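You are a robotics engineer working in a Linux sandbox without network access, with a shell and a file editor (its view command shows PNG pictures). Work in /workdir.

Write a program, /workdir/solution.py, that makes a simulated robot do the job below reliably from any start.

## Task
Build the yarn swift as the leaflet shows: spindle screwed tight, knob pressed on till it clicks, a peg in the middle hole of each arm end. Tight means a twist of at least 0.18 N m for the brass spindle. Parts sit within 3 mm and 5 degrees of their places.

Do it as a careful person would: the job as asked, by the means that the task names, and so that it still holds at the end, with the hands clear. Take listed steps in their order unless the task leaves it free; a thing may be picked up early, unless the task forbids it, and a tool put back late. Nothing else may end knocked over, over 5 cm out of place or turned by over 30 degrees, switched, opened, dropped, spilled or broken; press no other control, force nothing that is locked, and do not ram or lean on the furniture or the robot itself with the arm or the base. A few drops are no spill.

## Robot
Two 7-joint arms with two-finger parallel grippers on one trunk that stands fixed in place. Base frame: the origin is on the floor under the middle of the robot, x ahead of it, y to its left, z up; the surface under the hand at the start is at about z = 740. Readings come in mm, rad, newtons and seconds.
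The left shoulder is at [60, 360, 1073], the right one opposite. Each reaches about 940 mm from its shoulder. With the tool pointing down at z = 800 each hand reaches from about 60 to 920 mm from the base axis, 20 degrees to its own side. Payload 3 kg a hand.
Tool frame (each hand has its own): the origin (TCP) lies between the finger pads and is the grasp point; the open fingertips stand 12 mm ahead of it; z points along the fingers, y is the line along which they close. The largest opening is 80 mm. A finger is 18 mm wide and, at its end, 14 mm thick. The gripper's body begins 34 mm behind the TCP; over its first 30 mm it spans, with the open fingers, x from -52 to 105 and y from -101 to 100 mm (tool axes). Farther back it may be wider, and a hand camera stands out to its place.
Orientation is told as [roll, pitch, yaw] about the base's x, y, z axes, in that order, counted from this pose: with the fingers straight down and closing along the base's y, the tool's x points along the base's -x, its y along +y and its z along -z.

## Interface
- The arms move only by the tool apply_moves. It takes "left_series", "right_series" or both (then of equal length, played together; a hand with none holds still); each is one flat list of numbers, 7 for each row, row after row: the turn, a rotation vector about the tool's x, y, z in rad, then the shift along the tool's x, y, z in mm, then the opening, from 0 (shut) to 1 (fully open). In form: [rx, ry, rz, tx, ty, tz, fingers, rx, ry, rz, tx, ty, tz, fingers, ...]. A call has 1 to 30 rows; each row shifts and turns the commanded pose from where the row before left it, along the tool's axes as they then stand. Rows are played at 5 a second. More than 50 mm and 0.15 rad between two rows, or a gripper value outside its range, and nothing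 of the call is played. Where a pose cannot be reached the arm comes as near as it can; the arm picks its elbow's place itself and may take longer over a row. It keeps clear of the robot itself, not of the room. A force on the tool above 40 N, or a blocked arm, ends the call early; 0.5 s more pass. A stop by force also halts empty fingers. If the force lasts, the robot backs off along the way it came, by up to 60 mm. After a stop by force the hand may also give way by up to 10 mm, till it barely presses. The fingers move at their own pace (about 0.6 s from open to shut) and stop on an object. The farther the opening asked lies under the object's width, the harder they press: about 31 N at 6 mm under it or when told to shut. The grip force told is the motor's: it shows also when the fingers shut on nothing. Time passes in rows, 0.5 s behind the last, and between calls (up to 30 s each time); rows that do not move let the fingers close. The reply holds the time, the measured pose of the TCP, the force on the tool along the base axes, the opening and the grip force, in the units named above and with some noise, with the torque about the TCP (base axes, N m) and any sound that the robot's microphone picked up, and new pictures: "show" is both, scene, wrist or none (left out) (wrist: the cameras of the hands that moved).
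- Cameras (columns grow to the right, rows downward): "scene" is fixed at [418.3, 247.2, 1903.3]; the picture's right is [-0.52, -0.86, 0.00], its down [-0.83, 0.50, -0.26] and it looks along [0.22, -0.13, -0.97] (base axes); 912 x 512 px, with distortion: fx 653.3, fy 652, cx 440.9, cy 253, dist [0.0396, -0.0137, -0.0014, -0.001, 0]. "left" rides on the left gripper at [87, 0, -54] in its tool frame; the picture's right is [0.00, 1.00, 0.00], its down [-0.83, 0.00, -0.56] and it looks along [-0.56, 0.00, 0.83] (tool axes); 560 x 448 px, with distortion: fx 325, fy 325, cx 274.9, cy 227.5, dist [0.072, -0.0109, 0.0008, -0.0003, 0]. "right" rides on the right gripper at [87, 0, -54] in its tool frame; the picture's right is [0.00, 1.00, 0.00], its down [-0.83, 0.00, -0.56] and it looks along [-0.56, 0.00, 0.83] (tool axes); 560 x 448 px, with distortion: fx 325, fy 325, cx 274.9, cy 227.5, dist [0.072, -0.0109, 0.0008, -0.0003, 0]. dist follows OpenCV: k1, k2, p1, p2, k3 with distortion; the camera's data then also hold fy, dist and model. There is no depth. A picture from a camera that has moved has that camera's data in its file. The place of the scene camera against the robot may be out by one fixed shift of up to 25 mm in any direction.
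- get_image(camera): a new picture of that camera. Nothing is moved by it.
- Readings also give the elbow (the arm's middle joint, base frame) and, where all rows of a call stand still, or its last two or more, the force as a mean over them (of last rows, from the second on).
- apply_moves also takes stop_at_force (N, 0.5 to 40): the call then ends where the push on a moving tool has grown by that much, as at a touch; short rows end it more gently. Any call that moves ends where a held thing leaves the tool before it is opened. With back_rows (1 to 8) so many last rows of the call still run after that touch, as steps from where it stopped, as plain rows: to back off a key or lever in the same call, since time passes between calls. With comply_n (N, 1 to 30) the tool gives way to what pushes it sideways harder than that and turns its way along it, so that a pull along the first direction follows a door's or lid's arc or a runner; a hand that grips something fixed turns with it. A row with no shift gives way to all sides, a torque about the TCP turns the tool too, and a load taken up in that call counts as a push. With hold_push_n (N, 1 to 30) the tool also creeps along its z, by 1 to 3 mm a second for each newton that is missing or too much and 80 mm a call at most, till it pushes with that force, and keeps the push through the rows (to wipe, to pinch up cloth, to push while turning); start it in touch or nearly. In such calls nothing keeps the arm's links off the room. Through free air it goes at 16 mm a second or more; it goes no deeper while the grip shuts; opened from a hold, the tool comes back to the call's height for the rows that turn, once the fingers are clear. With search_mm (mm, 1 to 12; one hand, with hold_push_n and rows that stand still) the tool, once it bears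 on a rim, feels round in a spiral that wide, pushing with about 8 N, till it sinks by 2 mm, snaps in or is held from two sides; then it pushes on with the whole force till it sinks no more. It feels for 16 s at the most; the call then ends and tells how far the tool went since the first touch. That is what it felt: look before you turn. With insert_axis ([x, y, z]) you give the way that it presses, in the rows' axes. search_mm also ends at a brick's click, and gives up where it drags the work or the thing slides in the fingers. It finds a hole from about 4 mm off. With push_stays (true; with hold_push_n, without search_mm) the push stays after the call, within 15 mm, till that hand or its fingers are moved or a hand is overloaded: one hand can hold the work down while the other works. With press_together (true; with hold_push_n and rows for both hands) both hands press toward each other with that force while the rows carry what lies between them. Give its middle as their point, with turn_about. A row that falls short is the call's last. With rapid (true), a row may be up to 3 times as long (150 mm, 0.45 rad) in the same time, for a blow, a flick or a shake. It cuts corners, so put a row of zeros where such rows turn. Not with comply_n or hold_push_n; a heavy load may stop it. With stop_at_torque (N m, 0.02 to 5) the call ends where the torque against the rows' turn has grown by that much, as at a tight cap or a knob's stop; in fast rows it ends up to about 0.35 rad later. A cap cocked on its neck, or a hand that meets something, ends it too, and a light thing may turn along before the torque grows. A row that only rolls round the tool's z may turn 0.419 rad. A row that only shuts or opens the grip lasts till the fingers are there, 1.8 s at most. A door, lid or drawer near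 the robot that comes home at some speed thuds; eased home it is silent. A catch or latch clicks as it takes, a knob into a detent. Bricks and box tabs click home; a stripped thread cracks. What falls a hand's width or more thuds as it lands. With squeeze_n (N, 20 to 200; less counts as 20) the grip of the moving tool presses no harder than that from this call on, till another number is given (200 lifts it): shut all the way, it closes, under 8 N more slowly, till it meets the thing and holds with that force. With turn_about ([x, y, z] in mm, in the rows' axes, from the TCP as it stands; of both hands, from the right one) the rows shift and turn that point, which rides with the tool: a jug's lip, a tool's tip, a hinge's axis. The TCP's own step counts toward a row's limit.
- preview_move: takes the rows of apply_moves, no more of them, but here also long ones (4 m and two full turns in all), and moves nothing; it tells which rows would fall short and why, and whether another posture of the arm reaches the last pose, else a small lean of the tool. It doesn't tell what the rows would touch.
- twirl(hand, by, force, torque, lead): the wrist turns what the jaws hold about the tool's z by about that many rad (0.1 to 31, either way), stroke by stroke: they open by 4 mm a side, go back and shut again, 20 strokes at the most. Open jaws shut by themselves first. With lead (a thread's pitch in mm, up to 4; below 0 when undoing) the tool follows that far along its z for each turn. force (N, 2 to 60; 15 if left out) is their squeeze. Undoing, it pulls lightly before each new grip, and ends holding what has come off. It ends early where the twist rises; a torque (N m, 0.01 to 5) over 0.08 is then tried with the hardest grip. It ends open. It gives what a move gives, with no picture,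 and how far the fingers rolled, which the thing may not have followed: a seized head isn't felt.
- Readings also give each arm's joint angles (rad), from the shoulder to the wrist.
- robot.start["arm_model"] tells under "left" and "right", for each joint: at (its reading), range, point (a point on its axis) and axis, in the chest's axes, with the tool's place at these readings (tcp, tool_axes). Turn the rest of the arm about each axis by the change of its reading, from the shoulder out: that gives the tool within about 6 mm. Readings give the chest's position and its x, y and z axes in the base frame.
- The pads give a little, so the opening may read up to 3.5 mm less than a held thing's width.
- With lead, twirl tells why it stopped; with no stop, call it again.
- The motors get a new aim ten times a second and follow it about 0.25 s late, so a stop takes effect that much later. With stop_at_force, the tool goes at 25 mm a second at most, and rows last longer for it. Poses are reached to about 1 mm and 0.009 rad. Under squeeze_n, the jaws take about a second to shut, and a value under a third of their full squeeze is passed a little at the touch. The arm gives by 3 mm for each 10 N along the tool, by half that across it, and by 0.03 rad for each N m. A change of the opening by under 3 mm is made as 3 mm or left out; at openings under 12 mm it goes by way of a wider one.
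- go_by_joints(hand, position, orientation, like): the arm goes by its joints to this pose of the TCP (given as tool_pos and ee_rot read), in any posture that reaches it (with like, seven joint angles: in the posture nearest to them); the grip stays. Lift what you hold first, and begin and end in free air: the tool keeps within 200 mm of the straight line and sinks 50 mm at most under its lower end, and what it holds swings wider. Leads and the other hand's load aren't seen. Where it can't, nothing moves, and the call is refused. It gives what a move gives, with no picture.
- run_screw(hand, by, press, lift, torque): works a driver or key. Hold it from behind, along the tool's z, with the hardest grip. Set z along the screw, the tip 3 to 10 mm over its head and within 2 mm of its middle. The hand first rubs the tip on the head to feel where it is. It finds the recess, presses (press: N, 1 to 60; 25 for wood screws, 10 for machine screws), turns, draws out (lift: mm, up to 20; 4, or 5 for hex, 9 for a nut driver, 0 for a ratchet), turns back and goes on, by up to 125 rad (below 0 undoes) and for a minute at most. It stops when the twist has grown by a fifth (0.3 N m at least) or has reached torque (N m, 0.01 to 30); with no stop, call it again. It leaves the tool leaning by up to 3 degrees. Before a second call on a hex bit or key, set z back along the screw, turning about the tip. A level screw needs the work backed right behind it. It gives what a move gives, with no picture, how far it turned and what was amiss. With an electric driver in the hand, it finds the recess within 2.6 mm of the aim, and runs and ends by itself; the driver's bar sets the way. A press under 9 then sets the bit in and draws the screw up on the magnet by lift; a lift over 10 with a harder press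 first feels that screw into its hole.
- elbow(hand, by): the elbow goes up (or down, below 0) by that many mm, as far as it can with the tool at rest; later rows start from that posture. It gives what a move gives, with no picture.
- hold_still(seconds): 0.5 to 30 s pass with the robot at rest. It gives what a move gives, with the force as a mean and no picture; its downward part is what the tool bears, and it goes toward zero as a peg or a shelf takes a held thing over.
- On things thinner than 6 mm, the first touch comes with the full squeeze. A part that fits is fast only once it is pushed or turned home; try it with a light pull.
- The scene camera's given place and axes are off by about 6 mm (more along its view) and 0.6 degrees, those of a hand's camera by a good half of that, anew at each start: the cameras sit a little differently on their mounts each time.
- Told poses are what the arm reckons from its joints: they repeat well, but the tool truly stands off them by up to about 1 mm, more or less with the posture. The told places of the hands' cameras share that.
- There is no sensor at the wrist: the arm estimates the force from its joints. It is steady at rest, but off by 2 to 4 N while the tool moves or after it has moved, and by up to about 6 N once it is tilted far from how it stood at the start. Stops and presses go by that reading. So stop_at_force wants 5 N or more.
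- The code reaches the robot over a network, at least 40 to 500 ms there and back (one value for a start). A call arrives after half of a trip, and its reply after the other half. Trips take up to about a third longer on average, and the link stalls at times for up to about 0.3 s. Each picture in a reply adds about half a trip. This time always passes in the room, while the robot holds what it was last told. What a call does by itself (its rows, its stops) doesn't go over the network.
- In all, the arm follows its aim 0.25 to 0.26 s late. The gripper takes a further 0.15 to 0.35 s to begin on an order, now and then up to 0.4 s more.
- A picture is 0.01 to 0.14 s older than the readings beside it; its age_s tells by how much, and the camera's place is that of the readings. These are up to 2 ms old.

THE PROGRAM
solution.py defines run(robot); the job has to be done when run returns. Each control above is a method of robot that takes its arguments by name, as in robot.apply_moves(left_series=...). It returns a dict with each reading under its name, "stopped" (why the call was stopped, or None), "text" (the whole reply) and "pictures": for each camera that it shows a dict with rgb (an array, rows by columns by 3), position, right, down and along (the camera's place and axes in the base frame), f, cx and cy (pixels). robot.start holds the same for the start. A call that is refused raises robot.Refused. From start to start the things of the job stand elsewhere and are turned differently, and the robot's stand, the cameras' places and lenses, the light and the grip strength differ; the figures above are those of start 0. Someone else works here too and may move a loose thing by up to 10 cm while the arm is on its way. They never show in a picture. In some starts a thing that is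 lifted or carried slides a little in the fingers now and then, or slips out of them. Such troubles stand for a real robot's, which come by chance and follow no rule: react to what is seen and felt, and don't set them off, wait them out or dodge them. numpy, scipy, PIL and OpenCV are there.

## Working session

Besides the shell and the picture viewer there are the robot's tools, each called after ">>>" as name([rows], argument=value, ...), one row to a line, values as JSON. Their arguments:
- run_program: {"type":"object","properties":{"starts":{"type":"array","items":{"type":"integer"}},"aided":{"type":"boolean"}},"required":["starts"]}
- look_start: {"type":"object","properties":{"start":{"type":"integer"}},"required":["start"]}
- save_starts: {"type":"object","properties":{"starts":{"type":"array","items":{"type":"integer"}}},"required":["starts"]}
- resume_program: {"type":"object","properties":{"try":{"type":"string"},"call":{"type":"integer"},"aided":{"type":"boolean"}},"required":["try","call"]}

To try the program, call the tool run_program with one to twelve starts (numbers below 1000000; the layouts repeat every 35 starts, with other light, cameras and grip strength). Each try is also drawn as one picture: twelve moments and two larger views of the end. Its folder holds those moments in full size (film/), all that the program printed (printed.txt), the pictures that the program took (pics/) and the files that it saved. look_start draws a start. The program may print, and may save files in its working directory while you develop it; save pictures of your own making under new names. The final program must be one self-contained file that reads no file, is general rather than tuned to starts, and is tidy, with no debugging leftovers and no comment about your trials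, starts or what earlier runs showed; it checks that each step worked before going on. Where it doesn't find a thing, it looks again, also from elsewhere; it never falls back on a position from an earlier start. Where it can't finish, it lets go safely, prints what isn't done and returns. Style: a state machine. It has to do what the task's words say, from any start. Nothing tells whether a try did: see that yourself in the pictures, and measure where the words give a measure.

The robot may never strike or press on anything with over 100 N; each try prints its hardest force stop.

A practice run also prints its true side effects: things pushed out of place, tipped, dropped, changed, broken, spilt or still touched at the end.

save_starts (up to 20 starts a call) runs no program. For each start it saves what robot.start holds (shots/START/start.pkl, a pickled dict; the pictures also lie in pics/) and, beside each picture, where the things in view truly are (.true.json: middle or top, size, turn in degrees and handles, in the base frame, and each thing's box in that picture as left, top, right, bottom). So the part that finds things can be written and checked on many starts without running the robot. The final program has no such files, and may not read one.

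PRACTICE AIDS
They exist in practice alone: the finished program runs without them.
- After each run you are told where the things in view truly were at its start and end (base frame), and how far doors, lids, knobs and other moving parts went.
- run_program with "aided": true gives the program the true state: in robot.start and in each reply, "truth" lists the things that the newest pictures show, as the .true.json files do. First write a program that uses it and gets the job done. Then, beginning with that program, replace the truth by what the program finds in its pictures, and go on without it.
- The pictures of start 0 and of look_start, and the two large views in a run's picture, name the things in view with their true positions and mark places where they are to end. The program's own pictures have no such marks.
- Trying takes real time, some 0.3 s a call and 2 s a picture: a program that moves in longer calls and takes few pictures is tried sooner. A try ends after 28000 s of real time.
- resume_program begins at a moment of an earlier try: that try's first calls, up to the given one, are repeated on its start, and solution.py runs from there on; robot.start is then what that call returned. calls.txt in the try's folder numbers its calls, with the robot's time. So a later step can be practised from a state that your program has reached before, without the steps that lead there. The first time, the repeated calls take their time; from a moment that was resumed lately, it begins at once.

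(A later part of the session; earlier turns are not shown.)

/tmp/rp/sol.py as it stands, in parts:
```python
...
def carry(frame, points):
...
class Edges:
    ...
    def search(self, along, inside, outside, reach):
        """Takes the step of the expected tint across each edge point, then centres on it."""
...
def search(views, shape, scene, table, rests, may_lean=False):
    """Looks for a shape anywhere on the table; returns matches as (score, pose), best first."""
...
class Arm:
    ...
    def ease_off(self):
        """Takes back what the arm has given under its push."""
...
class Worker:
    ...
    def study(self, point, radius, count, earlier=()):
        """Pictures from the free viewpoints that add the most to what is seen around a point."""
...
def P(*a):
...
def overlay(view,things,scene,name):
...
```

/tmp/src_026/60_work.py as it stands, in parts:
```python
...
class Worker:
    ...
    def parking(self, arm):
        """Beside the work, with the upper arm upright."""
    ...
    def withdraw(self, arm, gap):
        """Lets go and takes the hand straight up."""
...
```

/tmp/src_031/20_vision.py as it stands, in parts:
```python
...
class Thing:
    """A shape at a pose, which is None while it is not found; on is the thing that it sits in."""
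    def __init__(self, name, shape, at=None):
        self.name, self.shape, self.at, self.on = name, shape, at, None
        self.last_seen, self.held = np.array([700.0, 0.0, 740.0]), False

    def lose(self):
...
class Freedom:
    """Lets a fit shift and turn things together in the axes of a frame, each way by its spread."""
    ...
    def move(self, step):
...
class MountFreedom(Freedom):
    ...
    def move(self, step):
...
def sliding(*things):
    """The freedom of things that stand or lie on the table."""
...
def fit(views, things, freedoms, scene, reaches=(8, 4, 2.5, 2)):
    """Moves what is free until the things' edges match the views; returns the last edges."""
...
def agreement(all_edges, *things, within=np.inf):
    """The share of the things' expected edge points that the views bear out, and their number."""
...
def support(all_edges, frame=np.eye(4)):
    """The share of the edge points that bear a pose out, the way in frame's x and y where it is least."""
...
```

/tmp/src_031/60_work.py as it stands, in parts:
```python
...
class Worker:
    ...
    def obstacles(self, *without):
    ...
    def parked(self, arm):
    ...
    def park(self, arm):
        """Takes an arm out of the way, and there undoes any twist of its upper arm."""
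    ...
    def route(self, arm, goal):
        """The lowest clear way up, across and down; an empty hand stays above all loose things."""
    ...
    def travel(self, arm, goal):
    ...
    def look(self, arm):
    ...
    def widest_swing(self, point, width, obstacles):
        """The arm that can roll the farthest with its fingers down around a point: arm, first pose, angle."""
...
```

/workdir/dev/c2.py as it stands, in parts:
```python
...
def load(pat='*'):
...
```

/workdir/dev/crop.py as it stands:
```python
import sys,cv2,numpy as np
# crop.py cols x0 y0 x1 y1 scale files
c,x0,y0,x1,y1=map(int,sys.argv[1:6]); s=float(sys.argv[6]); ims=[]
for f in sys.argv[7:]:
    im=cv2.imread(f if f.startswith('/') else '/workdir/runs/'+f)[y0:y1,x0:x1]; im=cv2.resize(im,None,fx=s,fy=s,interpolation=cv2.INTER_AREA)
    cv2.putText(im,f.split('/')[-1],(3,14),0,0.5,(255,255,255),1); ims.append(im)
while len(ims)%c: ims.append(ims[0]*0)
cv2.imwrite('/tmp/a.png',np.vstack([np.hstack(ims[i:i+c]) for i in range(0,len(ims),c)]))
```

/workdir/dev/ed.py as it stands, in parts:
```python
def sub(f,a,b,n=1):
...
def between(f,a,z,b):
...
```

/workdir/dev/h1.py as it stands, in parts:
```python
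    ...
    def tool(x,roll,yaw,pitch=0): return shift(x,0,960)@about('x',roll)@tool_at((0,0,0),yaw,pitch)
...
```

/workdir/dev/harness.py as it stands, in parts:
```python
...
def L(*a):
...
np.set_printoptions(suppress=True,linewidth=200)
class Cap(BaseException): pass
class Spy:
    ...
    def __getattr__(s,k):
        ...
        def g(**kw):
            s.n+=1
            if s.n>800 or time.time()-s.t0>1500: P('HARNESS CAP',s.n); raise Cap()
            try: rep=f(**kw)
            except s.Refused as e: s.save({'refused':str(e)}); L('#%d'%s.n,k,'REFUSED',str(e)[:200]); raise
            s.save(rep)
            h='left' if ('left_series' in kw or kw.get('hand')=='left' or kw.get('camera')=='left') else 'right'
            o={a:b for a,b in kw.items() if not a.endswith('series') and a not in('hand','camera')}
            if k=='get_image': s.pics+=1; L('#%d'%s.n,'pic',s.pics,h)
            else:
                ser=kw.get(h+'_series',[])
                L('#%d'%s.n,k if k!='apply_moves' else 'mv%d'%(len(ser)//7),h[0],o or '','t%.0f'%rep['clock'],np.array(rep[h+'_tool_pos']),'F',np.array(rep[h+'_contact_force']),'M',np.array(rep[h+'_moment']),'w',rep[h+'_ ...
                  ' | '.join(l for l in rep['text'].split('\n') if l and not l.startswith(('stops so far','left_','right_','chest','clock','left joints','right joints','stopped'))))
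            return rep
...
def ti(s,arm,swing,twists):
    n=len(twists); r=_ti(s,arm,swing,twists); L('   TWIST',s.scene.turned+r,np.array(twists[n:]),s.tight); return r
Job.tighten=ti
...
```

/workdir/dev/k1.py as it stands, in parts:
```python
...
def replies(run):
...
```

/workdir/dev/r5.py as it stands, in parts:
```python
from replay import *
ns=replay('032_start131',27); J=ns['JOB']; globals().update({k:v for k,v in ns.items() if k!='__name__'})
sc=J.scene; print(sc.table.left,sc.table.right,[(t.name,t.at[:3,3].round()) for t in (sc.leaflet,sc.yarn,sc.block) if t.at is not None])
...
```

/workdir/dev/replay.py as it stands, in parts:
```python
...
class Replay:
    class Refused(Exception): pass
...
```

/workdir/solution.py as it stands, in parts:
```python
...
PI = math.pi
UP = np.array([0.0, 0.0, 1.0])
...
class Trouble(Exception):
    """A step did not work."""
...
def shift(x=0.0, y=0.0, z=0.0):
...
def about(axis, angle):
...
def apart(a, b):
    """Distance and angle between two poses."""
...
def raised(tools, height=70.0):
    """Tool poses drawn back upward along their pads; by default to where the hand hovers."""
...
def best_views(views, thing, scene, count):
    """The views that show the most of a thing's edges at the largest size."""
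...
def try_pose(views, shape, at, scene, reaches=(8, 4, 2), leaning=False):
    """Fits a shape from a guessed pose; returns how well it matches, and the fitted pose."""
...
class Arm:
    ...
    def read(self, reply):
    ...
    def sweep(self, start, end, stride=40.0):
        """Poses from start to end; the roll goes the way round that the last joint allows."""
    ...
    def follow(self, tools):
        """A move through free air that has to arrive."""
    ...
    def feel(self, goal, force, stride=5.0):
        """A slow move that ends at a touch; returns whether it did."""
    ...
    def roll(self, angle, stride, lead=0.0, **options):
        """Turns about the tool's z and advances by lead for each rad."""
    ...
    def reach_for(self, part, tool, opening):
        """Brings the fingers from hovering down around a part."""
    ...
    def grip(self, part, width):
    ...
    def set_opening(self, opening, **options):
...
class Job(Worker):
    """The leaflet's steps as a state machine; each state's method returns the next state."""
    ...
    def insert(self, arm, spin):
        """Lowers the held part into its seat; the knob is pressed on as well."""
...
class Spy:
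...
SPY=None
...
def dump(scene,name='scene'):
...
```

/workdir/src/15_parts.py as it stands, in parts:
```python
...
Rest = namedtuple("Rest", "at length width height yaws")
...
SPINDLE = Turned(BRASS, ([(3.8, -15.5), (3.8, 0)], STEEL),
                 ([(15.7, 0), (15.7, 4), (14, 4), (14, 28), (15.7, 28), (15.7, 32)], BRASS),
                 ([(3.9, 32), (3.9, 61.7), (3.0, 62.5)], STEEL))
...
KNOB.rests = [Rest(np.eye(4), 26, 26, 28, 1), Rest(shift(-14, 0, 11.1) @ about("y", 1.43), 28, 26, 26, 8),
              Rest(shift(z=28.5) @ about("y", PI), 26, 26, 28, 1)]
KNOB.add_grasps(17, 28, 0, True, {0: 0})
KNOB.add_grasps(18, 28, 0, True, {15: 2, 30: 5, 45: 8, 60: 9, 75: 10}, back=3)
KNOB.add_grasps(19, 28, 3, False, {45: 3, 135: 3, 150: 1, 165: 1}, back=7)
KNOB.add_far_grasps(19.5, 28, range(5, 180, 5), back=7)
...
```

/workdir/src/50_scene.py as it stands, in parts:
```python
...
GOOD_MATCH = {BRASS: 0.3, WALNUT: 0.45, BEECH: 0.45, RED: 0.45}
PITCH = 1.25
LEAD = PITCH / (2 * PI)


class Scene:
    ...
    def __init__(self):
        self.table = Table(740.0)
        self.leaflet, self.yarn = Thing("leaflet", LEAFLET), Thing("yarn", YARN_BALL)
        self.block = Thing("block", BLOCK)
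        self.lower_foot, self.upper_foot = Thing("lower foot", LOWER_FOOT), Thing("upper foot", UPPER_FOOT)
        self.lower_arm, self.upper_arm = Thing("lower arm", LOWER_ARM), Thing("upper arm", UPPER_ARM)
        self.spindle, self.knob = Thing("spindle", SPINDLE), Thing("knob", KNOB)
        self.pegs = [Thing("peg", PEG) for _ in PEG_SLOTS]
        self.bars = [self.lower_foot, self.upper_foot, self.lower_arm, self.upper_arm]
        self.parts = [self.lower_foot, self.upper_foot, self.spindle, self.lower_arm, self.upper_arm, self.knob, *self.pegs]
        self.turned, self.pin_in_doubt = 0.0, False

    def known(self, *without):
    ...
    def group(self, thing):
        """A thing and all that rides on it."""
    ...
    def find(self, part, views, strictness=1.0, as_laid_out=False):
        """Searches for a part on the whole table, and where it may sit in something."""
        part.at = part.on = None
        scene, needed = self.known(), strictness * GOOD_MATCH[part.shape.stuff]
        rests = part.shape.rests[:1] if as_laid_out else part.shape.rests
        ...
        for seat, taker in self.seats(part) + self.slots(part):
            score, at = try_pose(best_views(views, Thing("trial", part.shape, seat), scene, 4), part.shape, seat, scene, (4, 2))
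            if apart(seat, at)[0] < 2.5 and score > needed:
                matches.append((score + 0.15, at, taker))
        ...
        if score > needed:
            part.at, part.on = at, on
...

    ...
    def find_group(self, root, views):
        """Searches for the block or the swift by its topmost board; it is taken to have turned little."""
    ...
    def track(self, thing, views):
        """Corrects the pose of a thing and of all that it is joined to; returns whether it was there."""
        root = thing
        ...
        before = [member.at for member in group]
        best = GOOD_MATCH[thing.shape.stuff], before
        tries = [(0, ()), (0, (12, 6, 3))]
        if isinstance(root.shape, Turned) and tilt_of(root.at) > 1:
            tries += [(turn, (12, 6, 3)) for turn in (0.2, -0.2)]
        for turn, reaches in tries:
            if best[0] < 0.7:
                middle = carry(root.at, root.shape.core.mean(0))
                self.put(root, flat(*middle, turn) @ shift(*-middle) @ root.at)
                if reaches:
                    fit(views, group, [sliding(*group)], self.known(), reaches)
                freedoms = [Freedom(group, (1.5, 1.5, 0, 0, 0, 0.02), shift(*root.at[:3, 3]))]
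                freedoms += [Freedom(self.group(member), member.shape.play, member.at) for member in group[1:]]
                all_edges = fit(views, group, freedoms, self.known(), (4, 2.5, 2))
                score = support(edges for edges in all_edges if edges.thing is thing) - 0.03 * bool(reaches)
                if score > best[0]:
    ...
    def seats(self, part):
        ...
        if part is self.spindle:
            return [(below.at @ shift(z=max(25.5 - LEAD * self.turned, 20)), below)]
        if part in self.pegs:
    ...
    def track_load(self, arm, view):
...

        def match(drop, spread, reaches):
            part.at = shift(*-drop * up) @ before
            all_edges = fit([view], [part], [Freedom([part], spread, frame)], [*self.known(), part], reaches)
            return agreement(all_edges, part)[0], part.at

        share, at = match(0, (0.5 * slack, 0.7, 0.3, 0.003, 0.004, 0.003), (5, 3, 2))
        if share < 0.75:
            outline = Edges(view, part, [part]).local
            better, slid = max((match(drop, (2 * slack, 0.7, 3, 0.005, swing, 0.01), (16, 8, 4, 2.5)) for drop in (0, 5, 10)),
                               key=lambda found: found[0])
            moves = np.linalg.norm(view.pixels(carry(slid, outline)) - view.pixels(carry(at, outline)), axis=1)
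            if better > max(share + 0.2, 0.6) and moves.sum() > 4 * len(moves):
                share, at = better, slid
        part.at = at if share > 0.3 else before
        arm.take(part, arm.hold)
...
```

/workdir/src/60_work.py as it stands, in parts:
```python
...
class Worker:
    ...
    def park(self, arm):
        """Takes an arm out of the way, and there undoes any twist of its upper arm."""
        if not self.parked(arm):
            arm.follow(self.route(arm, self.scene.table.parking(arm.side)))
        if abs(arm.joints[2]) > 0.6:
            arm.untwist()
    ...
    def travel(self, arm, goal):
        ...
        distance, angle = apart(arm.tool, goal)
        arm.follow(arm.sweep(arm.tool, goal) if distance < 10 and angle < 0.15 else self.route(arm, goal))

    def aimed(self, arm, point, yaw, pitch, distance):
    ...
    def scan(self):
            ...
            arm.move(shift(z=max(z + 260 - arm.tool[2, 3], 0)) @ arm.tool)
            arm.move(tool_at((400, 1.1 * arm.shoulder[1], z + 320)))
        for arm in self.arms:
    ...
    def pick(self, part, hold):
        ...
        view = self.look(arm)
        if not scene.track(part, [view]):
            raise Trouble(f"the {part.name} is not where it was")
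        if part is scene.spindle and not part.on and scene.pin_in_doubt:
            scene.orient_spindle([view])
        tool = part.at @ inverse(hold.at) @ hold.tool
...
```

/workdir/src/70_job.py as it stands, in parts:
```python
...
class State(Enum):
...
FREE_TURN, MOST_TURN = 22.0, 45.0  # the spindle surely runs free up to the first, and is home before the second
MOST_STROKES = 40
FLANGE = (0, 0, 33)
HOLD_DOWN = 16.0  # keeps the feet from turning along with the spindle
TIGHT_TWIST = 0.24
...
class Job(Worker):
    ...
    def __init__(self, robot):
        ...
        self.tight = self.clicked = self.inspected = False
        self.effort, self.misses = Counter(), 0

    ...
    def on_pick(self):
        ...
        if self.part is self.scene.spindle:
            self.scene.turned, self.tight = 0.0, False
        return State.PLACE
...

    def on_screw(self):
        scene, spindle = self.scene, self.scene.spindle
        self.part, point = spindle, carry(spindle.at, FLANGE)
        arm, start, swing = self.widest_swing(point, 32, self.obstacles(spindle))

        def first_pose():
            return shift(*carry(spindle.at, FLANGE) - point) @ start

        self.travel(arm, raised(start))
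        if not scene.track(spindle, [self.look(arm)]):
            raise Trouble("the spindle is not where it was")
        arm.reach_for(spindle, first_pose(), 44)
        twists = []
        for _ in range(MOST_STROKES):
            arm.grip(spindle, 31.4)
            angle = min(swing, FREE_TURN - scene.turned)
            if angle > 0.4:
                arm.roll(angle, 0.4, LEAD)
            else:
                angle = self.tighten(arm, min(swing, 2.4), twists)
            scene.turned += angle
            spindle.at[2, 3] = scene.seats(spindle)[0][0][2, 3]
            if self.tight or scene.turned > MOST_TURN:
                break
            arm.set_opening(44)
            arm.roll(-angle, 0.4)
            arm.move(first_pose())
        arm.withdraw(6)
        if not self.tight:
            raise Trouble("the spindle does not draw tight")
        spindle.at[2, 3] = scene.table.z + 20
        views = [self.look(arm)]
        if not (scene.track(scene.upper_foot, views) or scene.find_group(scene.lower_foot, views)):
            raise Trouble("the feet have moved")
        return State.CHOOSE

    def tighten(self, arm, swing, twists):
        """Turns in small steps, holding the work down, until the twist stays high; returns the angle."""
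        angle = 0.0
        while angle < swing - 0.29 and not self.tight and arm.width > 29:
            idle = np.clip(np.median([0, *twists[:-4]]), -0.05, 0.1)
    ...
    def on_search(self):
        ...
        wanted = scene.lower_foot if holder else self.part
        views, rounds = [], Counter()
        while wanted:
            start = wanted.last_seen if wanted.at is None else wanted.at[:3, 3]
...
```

View /tmp/a.png

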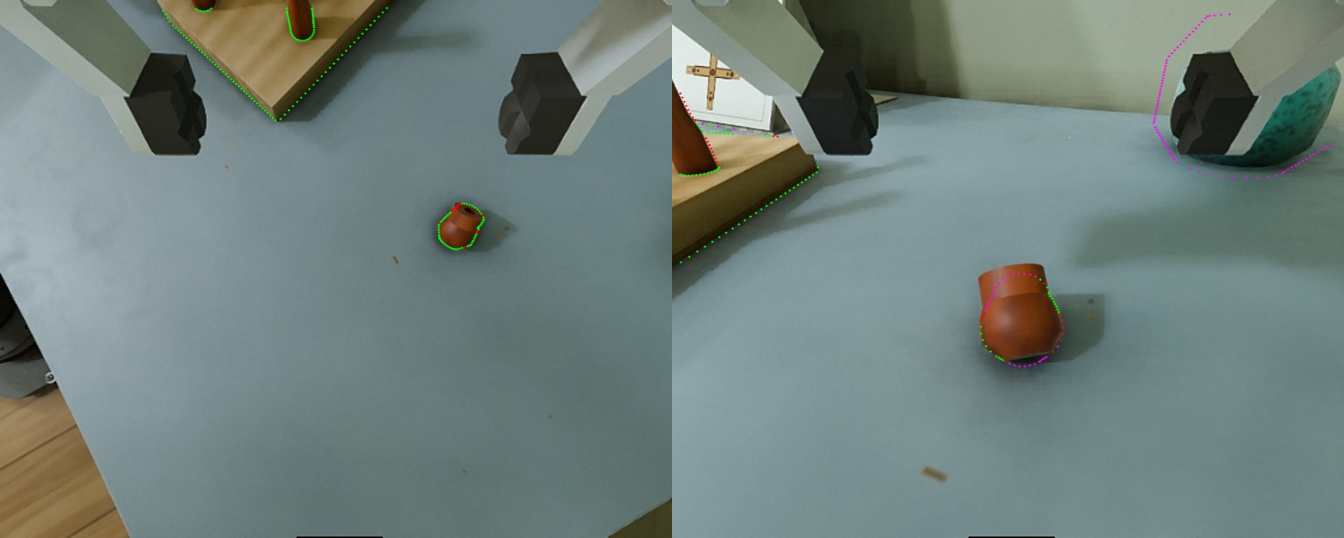

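```bash
cd /workdir/dev && python3 - <<'E'
from ed import *
# knob
sub('15_parts.py','''              Rest(shift(z=28.5) @ about("y", PI), 26, 26, 28, 1)]''','''              Rest(shift(-12, 0, 23.3) @ about("y", 2.165), 28, 26, 30, 8), Rest(shift(z=28.5) @ about("y", PI), 26, 26, 28, 1)]''')
sub('15_parts.py','{45: 3, 135: 3, 150: 1, 165: 1}, back=7)','{45: 3, 90: 2, 105: 2, 120: 2, 135: 3, 150: 1, 165: 1}, back=7)')
# in hand
between('50_scene.py','        def match(drop, spread, reaches):','        part.at = at if share','''        def match(drop, spread, reaches):
            part.at = shift(*-drop * up) @ before
            all_edges = fit([view], [part], [Freedom([part], spread, frame)], [*self.known(), part], reaches)
            return *agreement(all_edges, part), part.at

        share, count, at = match(0, (0.5 * slack, 0.7, 0.3, 0.003, 0.004, 0.003), (5, 3, 2))
        for drop in (0, 5, 10):
            if share < 0.75:
                better, new_count, slid = match(drop, (2 * slack, 0.7, 3, 0.005, swing, 0.01), (16, 8, 4, 2.5))
                if better > 0.6 and (better - share) * min(count, new_count, 100) > 20:
                    share, at = better, slid
''')
# play
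sub('20_vision.py','        self.name, self.shape, self.at, self.on = name, shape, at, None\n','        self.name, self.shape, self.at, self.on, self.play = name, shape, at, None, shape.play\n')
between('50_scene.py','                if reaches:\n','                score = support(','''                if reaches:
                    fit(views, group, [sliding(*group), *plays()], self.known(), reaches)
                freedom = Freedom(group, (1.5, 1.5, 0, 0, 0, 0.02), shift(*root.at[:3, 3]))
                all_edges = fit(views, group, [freedom, *plays()], self.known(), (4, 2.5, 2))
''')
sub('50_scene.py','''        best = GOOD_MATCH[thing.shape.stuff], before
''','''        best = GOOD_MATCH[thing.shape.stuff], before

        def plays():
            return [Freedom(self.group(member), member.play, member.at) for member in group[1:]]

''')
sub('50_scene.py','self.turned, self.pin_in_doubt = 0.0, False','self.pin_in_doubt = False')
sub('50_scene.py','shift(z=max(25.5 - LEAD * self.turned, 20))','shift(z=25.5)')
sub('50_scene.py','PITCH = 1.25\nLEAD = PITCH / (2 * PI)\n','')
sub('50_scene.py','''            score, at = try_pose(best_views(views, Thing("trial", part.shape, seat), scene, 4), part.shape, seat, scene, (4, 2))
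            if apart(seat, at)[0] < 2.5 and score > needed:''','''            chosen, loose = best_views(views, Thing("trial", part.shape, seat), scene, 4), part is self.spindle
            score, at = try_pose(chosen, part.shape, seat, scene, (12, 6, 3, 2) if loose else (4, 2), loose)
            if np.linalg.norm((at - seat)[:2, 3]) < 2.5 and score > needed:''')
# routes
sub('60_work.py','''        if not self.parked(arm):
            arm.follow(self.route(arm, self.scene.table.parking(arm.side)))
''','''        goal = self.scene.table.parking(arm.side)
        if not self.parked(arm):
            try:
                way = self.route(arm, goal)
            except Trouble:
                arm.feel(shift(z=max(goal[2, 3] - arm.tool[2, 3], 0)) @ arm.tool, 12)
                arm.feel(goal, 12)
            else:
                arm.follow(way)
''')
sub('60_work.py','''        arm.follow(arm.sweep(arm.tool, goal) if distance < 10 and angle < 0.15 else self.route(arm, goal))
''','''        try:
            way = arm.sweep(arm.tool, goal) if distance < 10 and angle < 0.15 else self.route(arm, goal)
        except Trouble:
            self.park(arm)
            way = self.route(arm, goal)
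        arm.follow(way)
''')
sub('60_work.py','"""Takes an arm out of the way, and there undoes any twist of its upper arm."""','"""Takes an arm out of the way, by feel if need be, and there undoes any twist of its upper arm."""')
sub('60_work.py','1.1 * arm.shoulder[1]','1.05 * arm.shoulder[1]')
sub('60_work.py','''        if not scene.track(part, [view]):
            raise Trouble(f"the {part.name} is not where it was")
        if part is scene.spindle''','''        if not scene.track(part, [view]):
            part.lose()
            raise Trouble(f"the {part.name} is not where it was")
        if part is scene.spindle''')
sub('70_job.py','        views, rounds = [], Counter()\n','        views, rounds = [self.look(arm) for arm in self.arms if not self.parked(arm)], Counter()\n')
# screwing
sub('70_job.py','FLANGE = (0, 0, 33)\n','LEAD = 1.25 / (2 * PI)\nLOOSE_SPINDLE = (1, 1, 2, 0.08, 0.08, 0)  # its play in the foot\n')
sub('70_job.py','self.effort, self.misses = Counter(), 0','self.effort, self.misses, self.free_turn = Counter(), 0, 0.0')
sub('70_job.py','self.scene.turned, self.tight = 0.0, False','self.free_turn, self.tight, self.part.play = FREE_TURN, False, LOOSE_SPINDLE')
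between('70_job.py','    def on_screw(self):','    def tighten(','''    def on_screw(self):
        """Turns the spindle by its upper flange, with the hand right over the nut, which stands it upright."""
        scene, spindle, foot = self.scene, self.scene.spindle, self.scene.upper_foot
        self.part = spindle

        def flange():
            return np.r_[foot.at[:2, 3], np.clip(spindle.at[2, 3] - scene.table.z, 20, 25.5) + scene.table.z + 33]

        arm, start, swing = self.widest_swing(flange(), 42, self.obstacles(spindle))
        start = shift(*-flange()) @ start
        self.travel(arm, raised(shift(*flange()) @ start))
        views = [self.look(arm)]
        if not (scene.track(foot, views) and scene.track(spindle, views)):
            raise Trouble("the spindle is not where it was")
        arm.reach_for(spindle, shift(*flange()) @ start, 54)
        twists, turned = [], 0.0
        for _ in range(MOST_STROKES):
            arm.grip(spindle, 31.4)
            angle = min(swing, self.free_turn)
            if angle > 0.4:
                arm.roll(angle, 0.4, LEAD)
            else:
                angle = self.tighten(arm, min(swing, 2.4), twists)
            turned, self.free_turn = turned + angle, self.free_turn - angle
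            spindle.at = shift(*flange() - (33 + LEAD * angle) * UP)
            if self.tight or turned > MOST_TURN:
                break
            arm.set_opening(44)
            arm.roll(-angle, 0.4)
            arm.move(shift(*flange()) @ start)
        arm.withdraw(6)
        if not self.tight:
            spindle.lose()
            raise Trouble("the spindle does not draw tight")
        spindle.at, spindle.play = foot.at @ shift(z=20), SPINDLE.play
        views = [self.look(arm)]
        if not (scene.track(foot, views) or scene.find_group(scene.lower_foot, views)):
            raise Trouble("the feet have moved")
        return State.CHOOSE

''')
E
sed -i 's/s.scene.turned+r/s.free_turn-r/' harness.py
cat > resume.py <<'E'

# ======== dev: replays the first calls of a recorded try, then goes on live
import glob
class Joined:
    def __init__(s,live,run,upto):
        s.live=live; s.Refused=live.Refused; s.upto=upto; s.n=0; d='/workdir/runs/'+run; s.R=[]
        with open(d+'/replies.pkl','rb') as f:
            for _ in range(upto+1): s.R.append(pickle.load(f))
        files={k:sorted(glob.glob(f'{d}/pics/*_{k}.png'),key=lambda f:int(os.path.basename(f).split('_')[0])) for k in ('left','right','scene')}
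        for r in s.R:
            for k,p in r.get('pictures',{}).items(): p['rgb']=cv2.imread(files[k].pop(0))[:,:,::-1]
        s.start=s.last=s.R[0]
    def __getattr__(s,k):
        def g(**kw):
            if s.n>=s.upto: return getattr(s.live,k)(**kw)
            pic=lambda r:'left_tool_pos' not in r and 'refused' not in r
            if k=='get_image':
                while not pic(s.R[s.n+1]):
                    s.n+=1; s.last=s.R[s.n]; L('skip',s.n)
                    for a in JOB.arms: a.read(s.last)
            elif pic(s.R[s.n+1]): L('extra'); return s.last
            s.n+=1; r=s.R[s.n]
            if s.n==s.upto: L('LIVE')
            if 'refused' in r: raise s.Refused(r['refused'])
            if not pic(r): s.last=r
            return r
        return g
_run2=run
def run(robot):
    name,upto,cap=open('/workdir/dev/resume.txt').read().split()
    global CAP; CAP=int(cap)
    _run2(Joined(robot,name,int(upto)))
E
sed -i 's/^class Cap(BaseException): pass/class Cap(BaseException): pass\nCAP=800/; s/s.n>800 or/s.n>CAP or/' harness.py
sed -i 's/1.05 \* arm.shoulder/1.1 * arm.shoulder/' ../src/60_work.py; echo "032_start111 116 200" > resume.txt; cd ..; ./mk harness resume; sed -i 's/1.1 \* arm.shoulder/1.05 * arm.shoulder/' src/60_work.py; python3 -c "import ast;ast.parse(open('solution.py').read())"
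```

```text
(no output)
```

>>> resume_program(try="032_start111", call=116)

```text
start 111: the program ran to its end; ended at 261 s after 0 calls; force stops 0; side effects: none; picture: runs/033_start111/film.png
truly, at the start (base frame, mm): 
truly, at the end (base frame, mm): 
pick: the lower foot is not where it was
search: the left hand did not get through: out of reach
search: the left hand did not get through: out of reach
search: the left hand did not get through: out of reach
search: the left hand did not get through: out of reach
search: the left hand did not get through: out of reach
search: the left hand did not get through: out of reach
search: the left hand did not get through: out of reach
search: the left hand did not get through: out of reach
search: the left hand did not get through: out of reach
search: the left hand did not get through: out of reach
search: the left hand did not get through: out of reach
search: the left hand did not get through: out of reach
search: the left hand did not get through: out of reach
search: the left hand did not get through: out of reach
search: the left hand did not get through: out of reach
search: the left hand did not get through: out of reach
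search: the left hand did not get through: out of reach
search: the left hand did not get through: out of reach
search: the left hand did not get through: out of reach
search: the left hand did not get through: out of reach
search: the left hand did not get through: out of reach
Not done: upper foot not fitted; spindle not fitted; lower arm not fitted; upper arm not fitted; knob not fitted; peg not fitted; peg not fitted; peg not fitted; peg not fitted; spindle not tight; knob not clicked; last check not passed
```

```bash
cd /workdir/dev && cat > resume.py <<'E'

# ======== dev: replays a recorded try with its own code, takes over its scene, and goes on live
def run(robot):
    global SPY,CAP
    import sys; sys.path.insert(0,'/workdir/dev'); import replay as R
    name,upto,cap,first=open('/workdir/dev/resume.txt').read().split(); CAP=int(cap); d='/workdir/runs/'+name
    cache=f'/tmp/resume_{name}_{upto}.pkl'
    if not os.path.exists(cache):
        here=os.getcwd(); os.makedirs('/tmp/rs',exist_ok=True); os.chdir('/tmp/rs')
        ns={'__name__':'old'}; exec(compile(open(d+'/solution.py').read(),'old','exec'),ns); ns['overlay']=ns['print']=lambda *a:None
        rp=R.Replay(d,int(upto))
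        try: ns['run'](rp)
        except R.End: pass
        os.chdir(here); J=ns['JOB']; sc=J.scene; T=[sc.leaflet,sc.yarn,sc.block,*sc.parts]
        last=[r for r in rp.R[:int(upto)+1] if 'left_tool_pos' in r][-1]
        pickle.dump(dict(start=rp.start,last=last,things=[(t.at,T.index(t.on) if t.on else None,t.last_seen) for t in T],table=vars(sc.table),cams=[(vars(a.camera),a.opening) for a in J.arms],
                         job=dict(site=J.site,tight=J.tight,clicked=J.clicked),part=T.index(J.part)),open(cache,'wb'))
    D=pickle.load(open(cache,'rb')); SPY=Spy(robot); SPY.start=D['start']; J=Job(SPY); sc=J.scene; T=[sc.leaflet,sc.yarn,sc.block,*sc.parts]
    for t,(at,on,seen) in zip(T,D['things']): t.at,t.on,t.last_seen=at,None if on is None else T[on],seen
    vars(sc.table).update(D['table']); vars(J).update(D['job']); J.part=T[D['part']]
    for a,(cam,op) in zip(J.arms,D['cams']): vars(a.camera).update(cam); a.opening=op; a.read(D['last'])
    if not J.tight: J.free_turn,sc.spindle.play=FREE_TURN,LOOSE_SPINDLE
    J.on_survey=lambda: State[first]
    try: J.run()
    except Cap: pass
E
echo "032_start111 116 90 CHOOSE" > resume.txt; cd ..; ./mk harness resume
```

```text
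(no output)
```

>>> resume_program(try="032_start111", call=116)

```text
start 111: the program ran to its end; ended at 422 s after 90 calls; force stops 0; side effects: sw spindle is still touched; picture: runs/034_start111/film.png
truly, at the start (base frame, mm): 
truly, at the end (base frame, mm): 
HARNESS CAP 91
```

```bash
cd /workdir && grep -v '^#\|err' runs/034_start111/log.txt | cut -c1-170 | head -20; dev/ctx 034_start111 'TWIST' 1 16 0 130; dev/ctx 034_start111 'on_screw' 1 0 10 130; python3 dev/crop.py 2 360 250 860 750 0.8 034_start111/o002.jpg
```

```text
== on_choose spindle
== on_screw lower foot
   track upper foot True 0.93/124 sup 0.93 vague 0.11 d [4.9  6.72 0.  ] [0.   0.   0.86]
   track spindle True 0.60/100 sup 0.6 vague 0.21 d [-0.67 -1.32  1.21] [0.19 0.39 0.  ]
   TWIST -2.4 [ 0.06 -0.02  0.   -0.01  0.02 -0.01 -0.01 -0.12] False
   TWIST -4.8 [ 0.07 -0.04  0.   -0.02  0.07  0.    0.06  0.05] False
   TWIST -7.2 [-0.05  0.03  0.13 -0.06  0.1  -0.1  -0.02  0.03] False
   TWIST -9.5 [-0.05  0.01  0.   -0.15  0.08  0.19 -0.09  0.04  0.07] False
HARNESS CAP 91
#24 mv2 l t340 [670.5 12.3 793.2] F [0.7 1.3 3.1] w 43.6 q [ 0.88 0.91 -0.44]
#25 mv1 l t342 [670.6 12.9 793.4] F [0.9 0.4 3.7] w 30.7 q [ 0.88 0.91 -0.44]
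#26 mv5 l t343 [670.8 13.4 793.3] F [-1.3 3. 5. ] w 30.7 q [ 0.58 0.84 -0.07]
#27 mv1 l t345 [670.7 13.4 793.3] F [ 0. 1.7 -0.1] w 43.7 q [ 0.58 0.84 -0.07]
#28 mv5 l t346 [670.9 13.2 793. ] F [-0.1 -0.8 3. ] w 43.7 q [ 0.86 0.9 -0.42]
#29 mv2 l t347 [670.4 12.7 792.9] F [ 1.3 -0.5 3.5] w 43.7 q [ 0.86 0.9 -0.42]
#30 mv1 l t349 [670.4 12.3 793. ] F [ 1.3 -1.1 3.4] w 30.7 q [ 0.86 0.9 -0.42]
#31 mv3 l {hp16.0} t350 [670.5 11.6 792.6] F [-5.4 1.7 16.4] w 30.7 q [ 0.81 0.89 -0.36]
#32 mv3 l {hp16.0} t351 [670.4 11.5 792.6] F [-5.1 1.1 16.8] w 30.7 q [ 0.77 0.88 -0.3 ]
#33 mv3 l {hp16.0} t352 [670.1 12. 792.7] F [-5.3 2.4 16.9] w 30.7 q [ 0.72 0.86 -0.24]
#34 mv3 l {hp16.0} t354 [669.9 12.6 792.6] F [-5.8 3.4 16.9] w 30.7 q [ 0.67 0.86 -0.19]
#35 mv3 l {hp16.0} t355 [670.3 13.1 792.6] F [-3.6 2.2 15. ] w 30.7 q [ 0.62 0.85 -0.13]
#36 mv3 l {hp16.0} t356 [670.5 14. 792.6] F [-4.2 4.2 14.3] w 30.7 q [ 0.57 0.85 -0.07]
#37 mv3 l {hp16.0} t357 [670.8 14.5 792.6] F [-2.5 4.1 16. ] w 30.7 q [ 0.52 0.84 -0.01]
#38 mv3 l {hp16.0} t358 [670.8 14.3 792.6] F [-3. 6.6 15. ] w 30.7 q [0.48 0.85 0.05]
#39 mv1 l t359 [670.6 14.1 792.6] F [0.8 2.8 6.3] w 30.7 q [0.47 0.84 0.05]
 TWIST -2.4 [ 0.06 -0.02 0. -0.01 0.02 -0.01 -0.01 -0.12] False
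== on_screw lower foot
#1 mv15 l t294 [665.8 5.8 868.6] F [1.1 0.9 1.3] w 79.6 q [ 0.94 0.78 -0.51]
 track upper foot True 0.93/124 sup 0.93 vague 0.11 d [4.9 6.72 0. ] [0. 0. 0.86]
 track spindle True 0.60/100 sup 0.6 vague 0.21 d [-0.67 -1.32 1.21] [0.19 0.39 0. ]
#3 mv4 l t296 [670.6 13.1 866.4] F [2.1 1. 0.7] w 53.6 q [ 0.93 0.78 -0.51]
#4 mv14 l {sf10} t300 [670.9 13. 796.5] F [1.2 1.3 1.6] w 53.6 q [ 0.89 0.9 -0.45]
#5 mv1 l t301 [670.8 12.7 796.5] F [1.6 1.4 2. ] w 30.8 q [ 0.89 0.9 -0.45]
#6 mv13 l t304 [671. 12.5 796.6] F [1.4 1.2 1.5] w 30.8 q [0.16 0.9 0.44]
#7 mv1 l t305 [671.1 12.3 795.5] F [ 1.3 0.7 -0.5] w 43.8 q [0.16 0.9 0.43]
#8 mv13 l t308 [671.1 12.3 795.3] F [0.3 0.2 1.3] w 43.8 q [ 0.9 0.92 -0.47]
#9 mv2 l t309 [671.1 13.4 796.3] F [0.3 0.1 1. ] w 43.8 q [ 0.9 0.91 -0.47]
```

```bash
cd /workdir && ls runs/034_start111/film | tail -3; python3 - <<'E'
import cv2,numpy as np,glob
a=cv2.imread('/workdir/runs/034_start111/o002.jpg')[330:700,400:770]
f=cv2.imread('/workdir/runs/034_start111/film.png'); print(f.shape)
b=cv2.imread('/workdir/runs/032_start111/o081.jpg'); c=cv2.imread('/workdir/runs/032_start111/o105.jpg')[100:470,380:750]
h=f.shape[0]; f=f[int(h*.58):]; f=cv2.resize(f,(1110,int(1110*f.shape[0]/f.shape[1])),interpolation=cv2.INTER_AREA)
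g=sorted(glob.glob('/workdir/runs/032_start111/o0[56]*.jpg')); print(g)
d=cv2.resize(cv2.imread(g[0])[:896,112:1008],(370,370),interpolation=cv2.INTER_AREA)
cv2.imwrite('/tmp/a.png',np.vstack([np.hstack([a,c,d]),f]))
E
grep -h TWIST runs/032_start1{30,32,36,38,39,05,26,22,23}/log.txt | grep True | cut -c1-120
```

```text
09_405s.png
10_405s.png
11_422s.png
(1000, 1280, 3)
['/workdir/runs/032_start111/o054.jpg', '/workdir/runs/032_start111/o059.jpg', '/workdir/runs/032_start111/o067.jpg']
   TWIST 26.2 [ 0.19  0.25  0.21  0.08 -0.03  0.07  0.17  0.56  0.57] True
   TWIST 26.4 [-0.14 -0.02 -0.01 -0.12  0.02  0.14  0.37  0.41] True
   TWIST 26.3 [0.07 0.1  0.08 0.19 0.18 0.21 0.13 0.07 0.5  0.56 0.4 ] True
   TWIST 25.8 [0.11 0.12 0.12 0.34 0.51 0.39] True
   TWIST 26.4 [0.05 0.05 0.05 0.05 0.   0.35 0.46 0.43] True
   TWIST 26.0 [0.01 0.08 0.16 0.04 0.34 0.53] True
   TWIST 26.1 [ 0.2   0.11  0.11  0.06 -0.03  0.21  0.31  0.34  0.41] True
   TWIST 25.8 [-0.03 -0.02  0.13  0.3   0.45  0.47] True
   TWIST 25.7 [0.35 0.27 0.25 0.21 0.36 0.38 0.12 0.32 0.18 0.32 0.41 0.61] True
```

View /tmp/a.png

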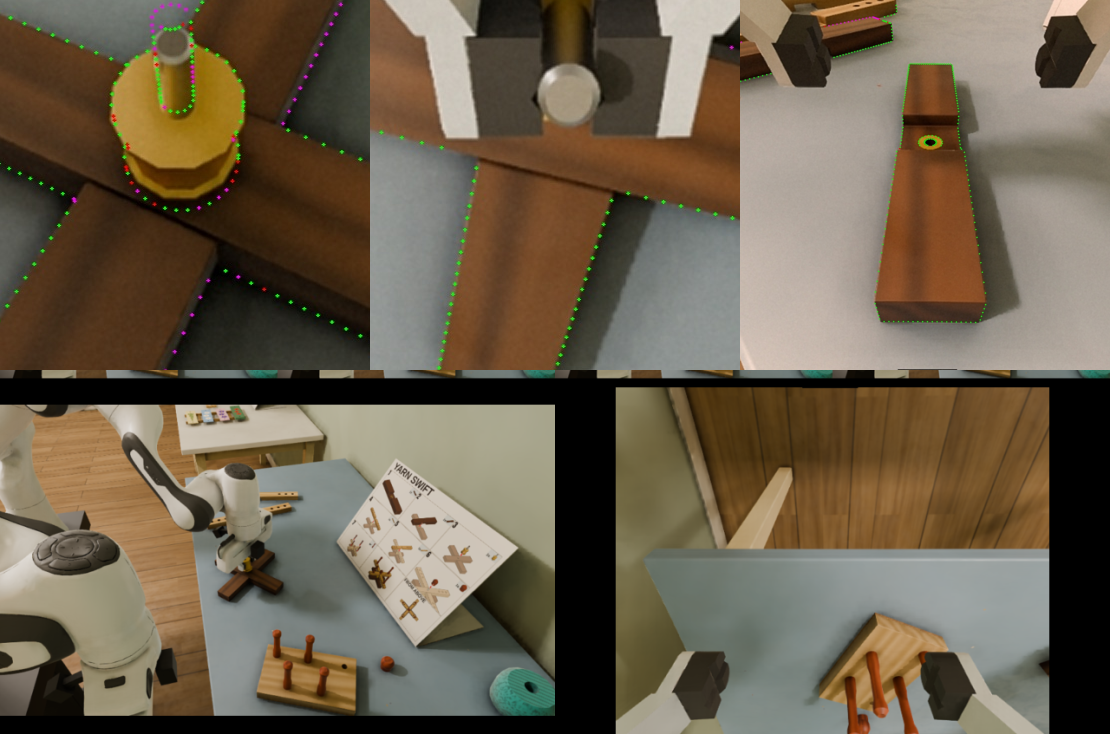

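```bash
cd /workdir && for r in runs/032_*; do python3 - $r <<'E'
import sys,re
L=[l.rstrip() for l in open(sys.argv[1]+'/log.txt') if 'err' not in l and ' pic ' not in l]
k=[i for i,l in enumerate(L) if l.startswith('== on_screw')]
if k:
    j=max(i for i in range(k[0]) if 'LOWER spindle' in L[i])
    print(sys.argv[1][-3:],re.sub(' +',' ',L[j][17:]+' '+re.search(r't\d+ (\[.*?\] F \[.*?\])',L[j-1])[1]+' | '+' | '.join(l[17:] for l in L[j:k[0]+4] if 'track spindle' in l))[:260])
E
done; grep -i -n 'spindle' runs/032_start111/printed.txt | head -3;  dev/ctx 032_start130 'TWIST' 1 13 0 130 | head -8
```

```text
105 in 1 [0.4 0.6 1. ] [ 533.4 -269.7 813.5] F [-1.4 -0.1 -0.6] | True 0.67/78 sup 0.5 vague 0.11 d [0.45 0.34 0.02] [-0.18 -0.12 0.07] | True 0.87/103 sup 0.78 vague 0.15 d [ 0.38 0.18 -0.02] [ 0.17 -0.12 -0.13]
111 in 3 [ 1.5 1.1 -1.4] [666. 4.2 812.7] F [-0.3 1.8 7. ] | True 0.74/69 sup 0.54 vague 0.11 d [ 1.95 4.81 -0.01] [ 0.34 -0.4 -0.95] | True 0.55/105 sup 0.54 vague 0.14 d [-0.44 0.66 -0.09] [ 0.22 -0.35 0.82]
122 in 1 [ 0.3 0.3 -0.9] [593.3 -2.6 813.7] F [-1.2 -3.5 -1.5] | True 0.78/73 sup 0.69 vague 0.11 d [ 0.63 -0.09 -0.03] [-0.41 0.21 -0.03] | True 0.79/101 sup 0.65 vague 0.14 d [-0.07 0.99 0.01] [ 0.18 -0.17 0.12]
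123 in 1 [ 0.1 0.1 -0.1] [590. -89.1 811.8] F [ 1.2 -0.4 2.2] | True 0.78/90 sup 0.72 vague 0.11 d [ 0.44 0.62 -0.01] [-0.36 0.23 -0.3 ] | True 0.82/103 sup 0.68 vague 0.15 d [-0.72 0.67 -0.02] [ 0.19 -0.36 0.05]
126 in 1 [ 0. -0.6 -1.8] [633.6 -57. 812.8] F [ 0.1 -0.9 0.1] | True 0.75/64 sup 0.63 vague 0.1 d [0.21 1.11 0.02] [-0.01 -0.24 -0.16] | True 0.78/105 sup 0.72 vague 0.13 d [ 0.06 -0.89 -0.02] [-0.21 0.34 0.18]
130 in 1 [-0.9 -0.8 -0.4] [635.6 -57.2 814.7] F [0.6 0.5 2.7] | True 0.61/78 sup 0.58 vague 0.11 d [-0.24 0.56 -0.01] [-0.05 0.11 0.09] | True 0.79/102 sup 0.7 vague 0.15 d [ 0.11 0.3 -0.04] [ 0.07 -0.11 -0.06]
132 in 1 [-0.2 -0. -1.4] [644.8 3.3 812.8] F [-5.9 3.7 5. ] | True 0.84/70 sup 0.68 vague 0.11 d [-0.15 0.29 -0.01] [-0.19 0.12 -0.01]
135 in 1 [-0.3 0.5 1.5] [574.3 31.5 816.1] F [-0.6 -0.1 -0.8] | True 0.84/72 sup 0.66 vague 0.11 d [ 0.22 -0.74 -0.03] [-0.13 0.29 0.3 ]
136 in 1 [ 0.4 0.2 -0.5] [527.9 108.4 813.8] F [-1.5 -0.9 -1.7] | True 0.72/67 sup 0.69 vague 0.1 d [-0.97 0.55 -0. ] [ 0.15 -0.14 -0.13]
138 in 1 [ 0.3 -0.6 0.7] [623.5 34.6 815.1] F [-1.2 0. -0.8] | True 0.65/76 sup 0.62 vague 0.11 d [ 0.79 0.17 -0.01] [0.17 0.1 0.01] | True 0.67/100 sup 0.59 vague 0.14 d [-0.91 -1.19 -0.07] [-0.1 -0.23 -0.12]
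139 in 1 [-1.7 0.2 1. ] [529.6 89.5 814.4] F [ 0.6 -2.6 0.7] | True 0.71/70 sup 0.66 vague 0.11 d [ 1.26 -1.37 0. ] [0.02 0.05 0.2 ]
2:screw: the fingers missed the spindle
3:screw: the fingers missed the spindle
4:screw: the spindle does not draw tight
#114 mv5 r t255 [635.1 -57.9 793.7] F [ 1.1 0.8 -0.2] w 43.8 q [0.47 0.7 0.01]
#115 mv2 r t256 [635.6 -58.5 793.7] F [0.8 1.4 0.9] w 43.8 q [0.46 0.7 0.02]
#116 mv1 r t258 [635.6 -58.3 793.8] F [0.4 1.8 1. ] w 30.8 q [0.46 0.7 0.02]
#117 mv3 r {hp16.0} t259 [637.2 -57.5 793.5] F [-2.6 -1.7 15.1] w 30.8 q [ 0.51 0.71 -0.03]
#118 mv3 r {hp16.0} t260 [637.3 -57.6 793.5] F [-4.7 0.4 15.7] w 30.8 q [ 0.56 0.71 -0.08]
#119 mv3 r {hp16.0} t262 [637.3 -57.6 793.3] F [-3.6 -2.5 17. ] w 30.8 q [ 0.6 0.71 -0.13]
#120 mv1 r {hp16.0} t263 [637.3 -57.7 793.3] F [-3.8 -1.3 17.3] w 30.8 q [ 0.61 0.72 -0.14]
#121 mv1 r {hp16.0} t264 [637.3 -57.7 793.3] F [-2.5 -0.9 16.6] w 30.8 q [ 0.63 0.72 -0.16]
```

```bash
cd /workdir && cat > dev/x1.py <<'E'

def measure(J,tag):
    sc=J.scene; V=J.study(carry(sc.upper_foot.at,(0,0,30)),40,3)
    sc.track(sc.upper_foot,V) or sc.find_group(sc.lower_foot,V)
    best=None
    for z in (20,23,26):
        sc.spindle.at=sc.upper_foot.at@shift(z=z)
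        E=fit(V,[sc.spindle],[Freedom([sc.spindle],(3,3,3,.1,.1,0),sc.spindle.at)],sc.known(),(16,8,4,2,2))
        a=agreement(E,sc.spindle)
        if best is None or a[0]>best[0][0]: best=a,sc.spindle.at
    sc.spindle.at=best[1]; r=inverse(sc.upper_foot.at)@sc.spindle.at
    P(tag,np.array(best[0]),'spindle',r[:3,3],'lean',np.degrees(r[:2,2]),'tip',carry(r,(0,0,-15.5))[:2],'lower',(inverse(sc.upper_foot.at)@sc.lower_foot.at)[:2,3])
    overlay(V[0],sc.known(),sc.known(),'m_'+tag)
def exp(J):
    sc=J.scene; sp=sc.spindle; foot=sc.upper_foot
    measure(J,'start')
    for variant in ('press','back','lift'):
        pt=np.r_[foot.at[:2,3],sp.at[2,3]+33]
        arm,start,swing=J.widest_swing(pt,42,J.obstacles(sp))
        J.travel(arm,raised(start)); arm.reach_for(sp,start,54); arm.grip(sp,31.4)
        if variant=='lift':
            arm.move(shift(z=5)@start); arm.feel(shift(z=-3)@start,8,2)
        if variant=='back':
            arm.set_opening(44); arm.roll(4,0.4); arm.grip(sp,31.4); arm.roll(-4,0.4,hold_push_n=6)
        arm.roll(swing,0.4,hold_push_n=8); arm.ease_off()
        arm.set_opening(44); arm.roll(-swing,0.4); arm.grip(sp,31.4); arm.roll(swing,0.4,hold_push_n=8); arm.ease_off()
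        arm.withdraw(6); measure(J,variant)
    return State.DONE
Job.on_choose=exp
E
echo "032_start111 116 200 CHOOSE" > dev/resume.txt; ./mk harness resume x1
```

```text
(no output)
```

>>> resume_program(try="032_start111", call=116)

```text
start 111: the program ran to its end; ended at 729 s after 200 calls; force stops 0; side effects: none; picture: runs/035_start111/film.png
truly, at the start (base frame, mm): 
truly, at the end (base frame, mm): 
start [  0.41 249.  ] spindle [ 2.11 -3.23 12.1 ] lean [-3.11 -4.02] tip [ 2.95 -2.15] lower [ 0.31 -0.37]
choose: the fingers met something on their way to the spindle
start [  0.42 252.  ] spindle [ 2.42 -1.79 13.14] lean [-3.11 -4.11] tip [ 3.26 -0.68] lower [ 0.4  -0.39]
choose: the fingers met something on their way to the spindle
start [  0.45 242.  ] spindle [ 2.23 -2.86 11.98] lean [-2.68 -3.23] tip [ 2.96 -1.99] lower [ 0.26 -0.4 ]
choose: the fingers met something on their way to the spindle
start [  0.45 248.  ] spindle [ 2.31 -3.35 12.66] lean [-2.56 -2.28] tip [ 3.   -2.74] lower [ 0.19 -0.32]
choose: the fingers met something on their way to the spindle
start [  0.41 241.  ] spindle [ 2.31 -3.74 12.26] lean [-1.86 -2.23] tip [ 2.81 -3.14] lower [ 0.35 -0.33]
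choose: the fingers missed the spindle
start [  0.37 243.  ] spindle [ 9.07 -4.91  7.92] lean [-11.21   2.58] tip [12.1  -5.61] lower [-0.43  0.27]
choose: the fingers met something on their way to the spindle
start [  0.42 243.  ] spindle [ 3.64 -7.58 10.42] lean [2.12 7.41] tip [ 3.07 -9.58] lower [-0.28  0.27]
choose: the fingers met something on their way to the spindle
start [  0.36 254.  ] spindle [ 5.35 -4.04 12.86] lean [-1.19  1.33] tip [ 5.67 -4.4 ] lower [-0.29  0.25]
choose: the fingers met something on their way to the spindle
start [  0.36 243.  ] spindle [ 3.62 -7.78  9.08] lean [1.21 7.64] tip [ 3.29 -9.85] lower [-0.27  0.2 ]
choose: the fingers met something on their way to the spindle
start [  0.34 248.  ] spindle [ 3.93 -7.99  9.4 ] lean [1.17 8.52] tip [  3.62 -10.29] lower [-0.27  0.19]
choose: the fingers met something on their way to the spindle
HARNESS CAP 201
```

```bash
cd /workdir && ls runs/035_start111/pics | head -12 | tr '\n' ' '; python3 - <<'E'
import cv2,numpy as np,glob,json
fs=sorted(glob.glob('/workdir/runs/035_start111/pics/*.png'),key=lambda f:int(f.split('/')[-1].split('_')[0]))
fs=[f for f in fs if 'scene' not in f and not f.split('/')[-1].startswith('000')][:3]
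ims=[cv2.resize(cv2.imread(f)[::-1,::-1][140:300,205:365],None,fx=2.6,fy=2.6,interpolation=cv2.INTER_CUBIC) for f in fs]
cv2.imwrite('/tmp/a.png',np.hstack(ims))
E
```

```text
145_left.json 145_left.png 147_left.json 147_left.png 150_left.json 150_left.png 153_left.json 153_left.png 161_left.json 161_left.png 164_left.json 164_left.png 
```

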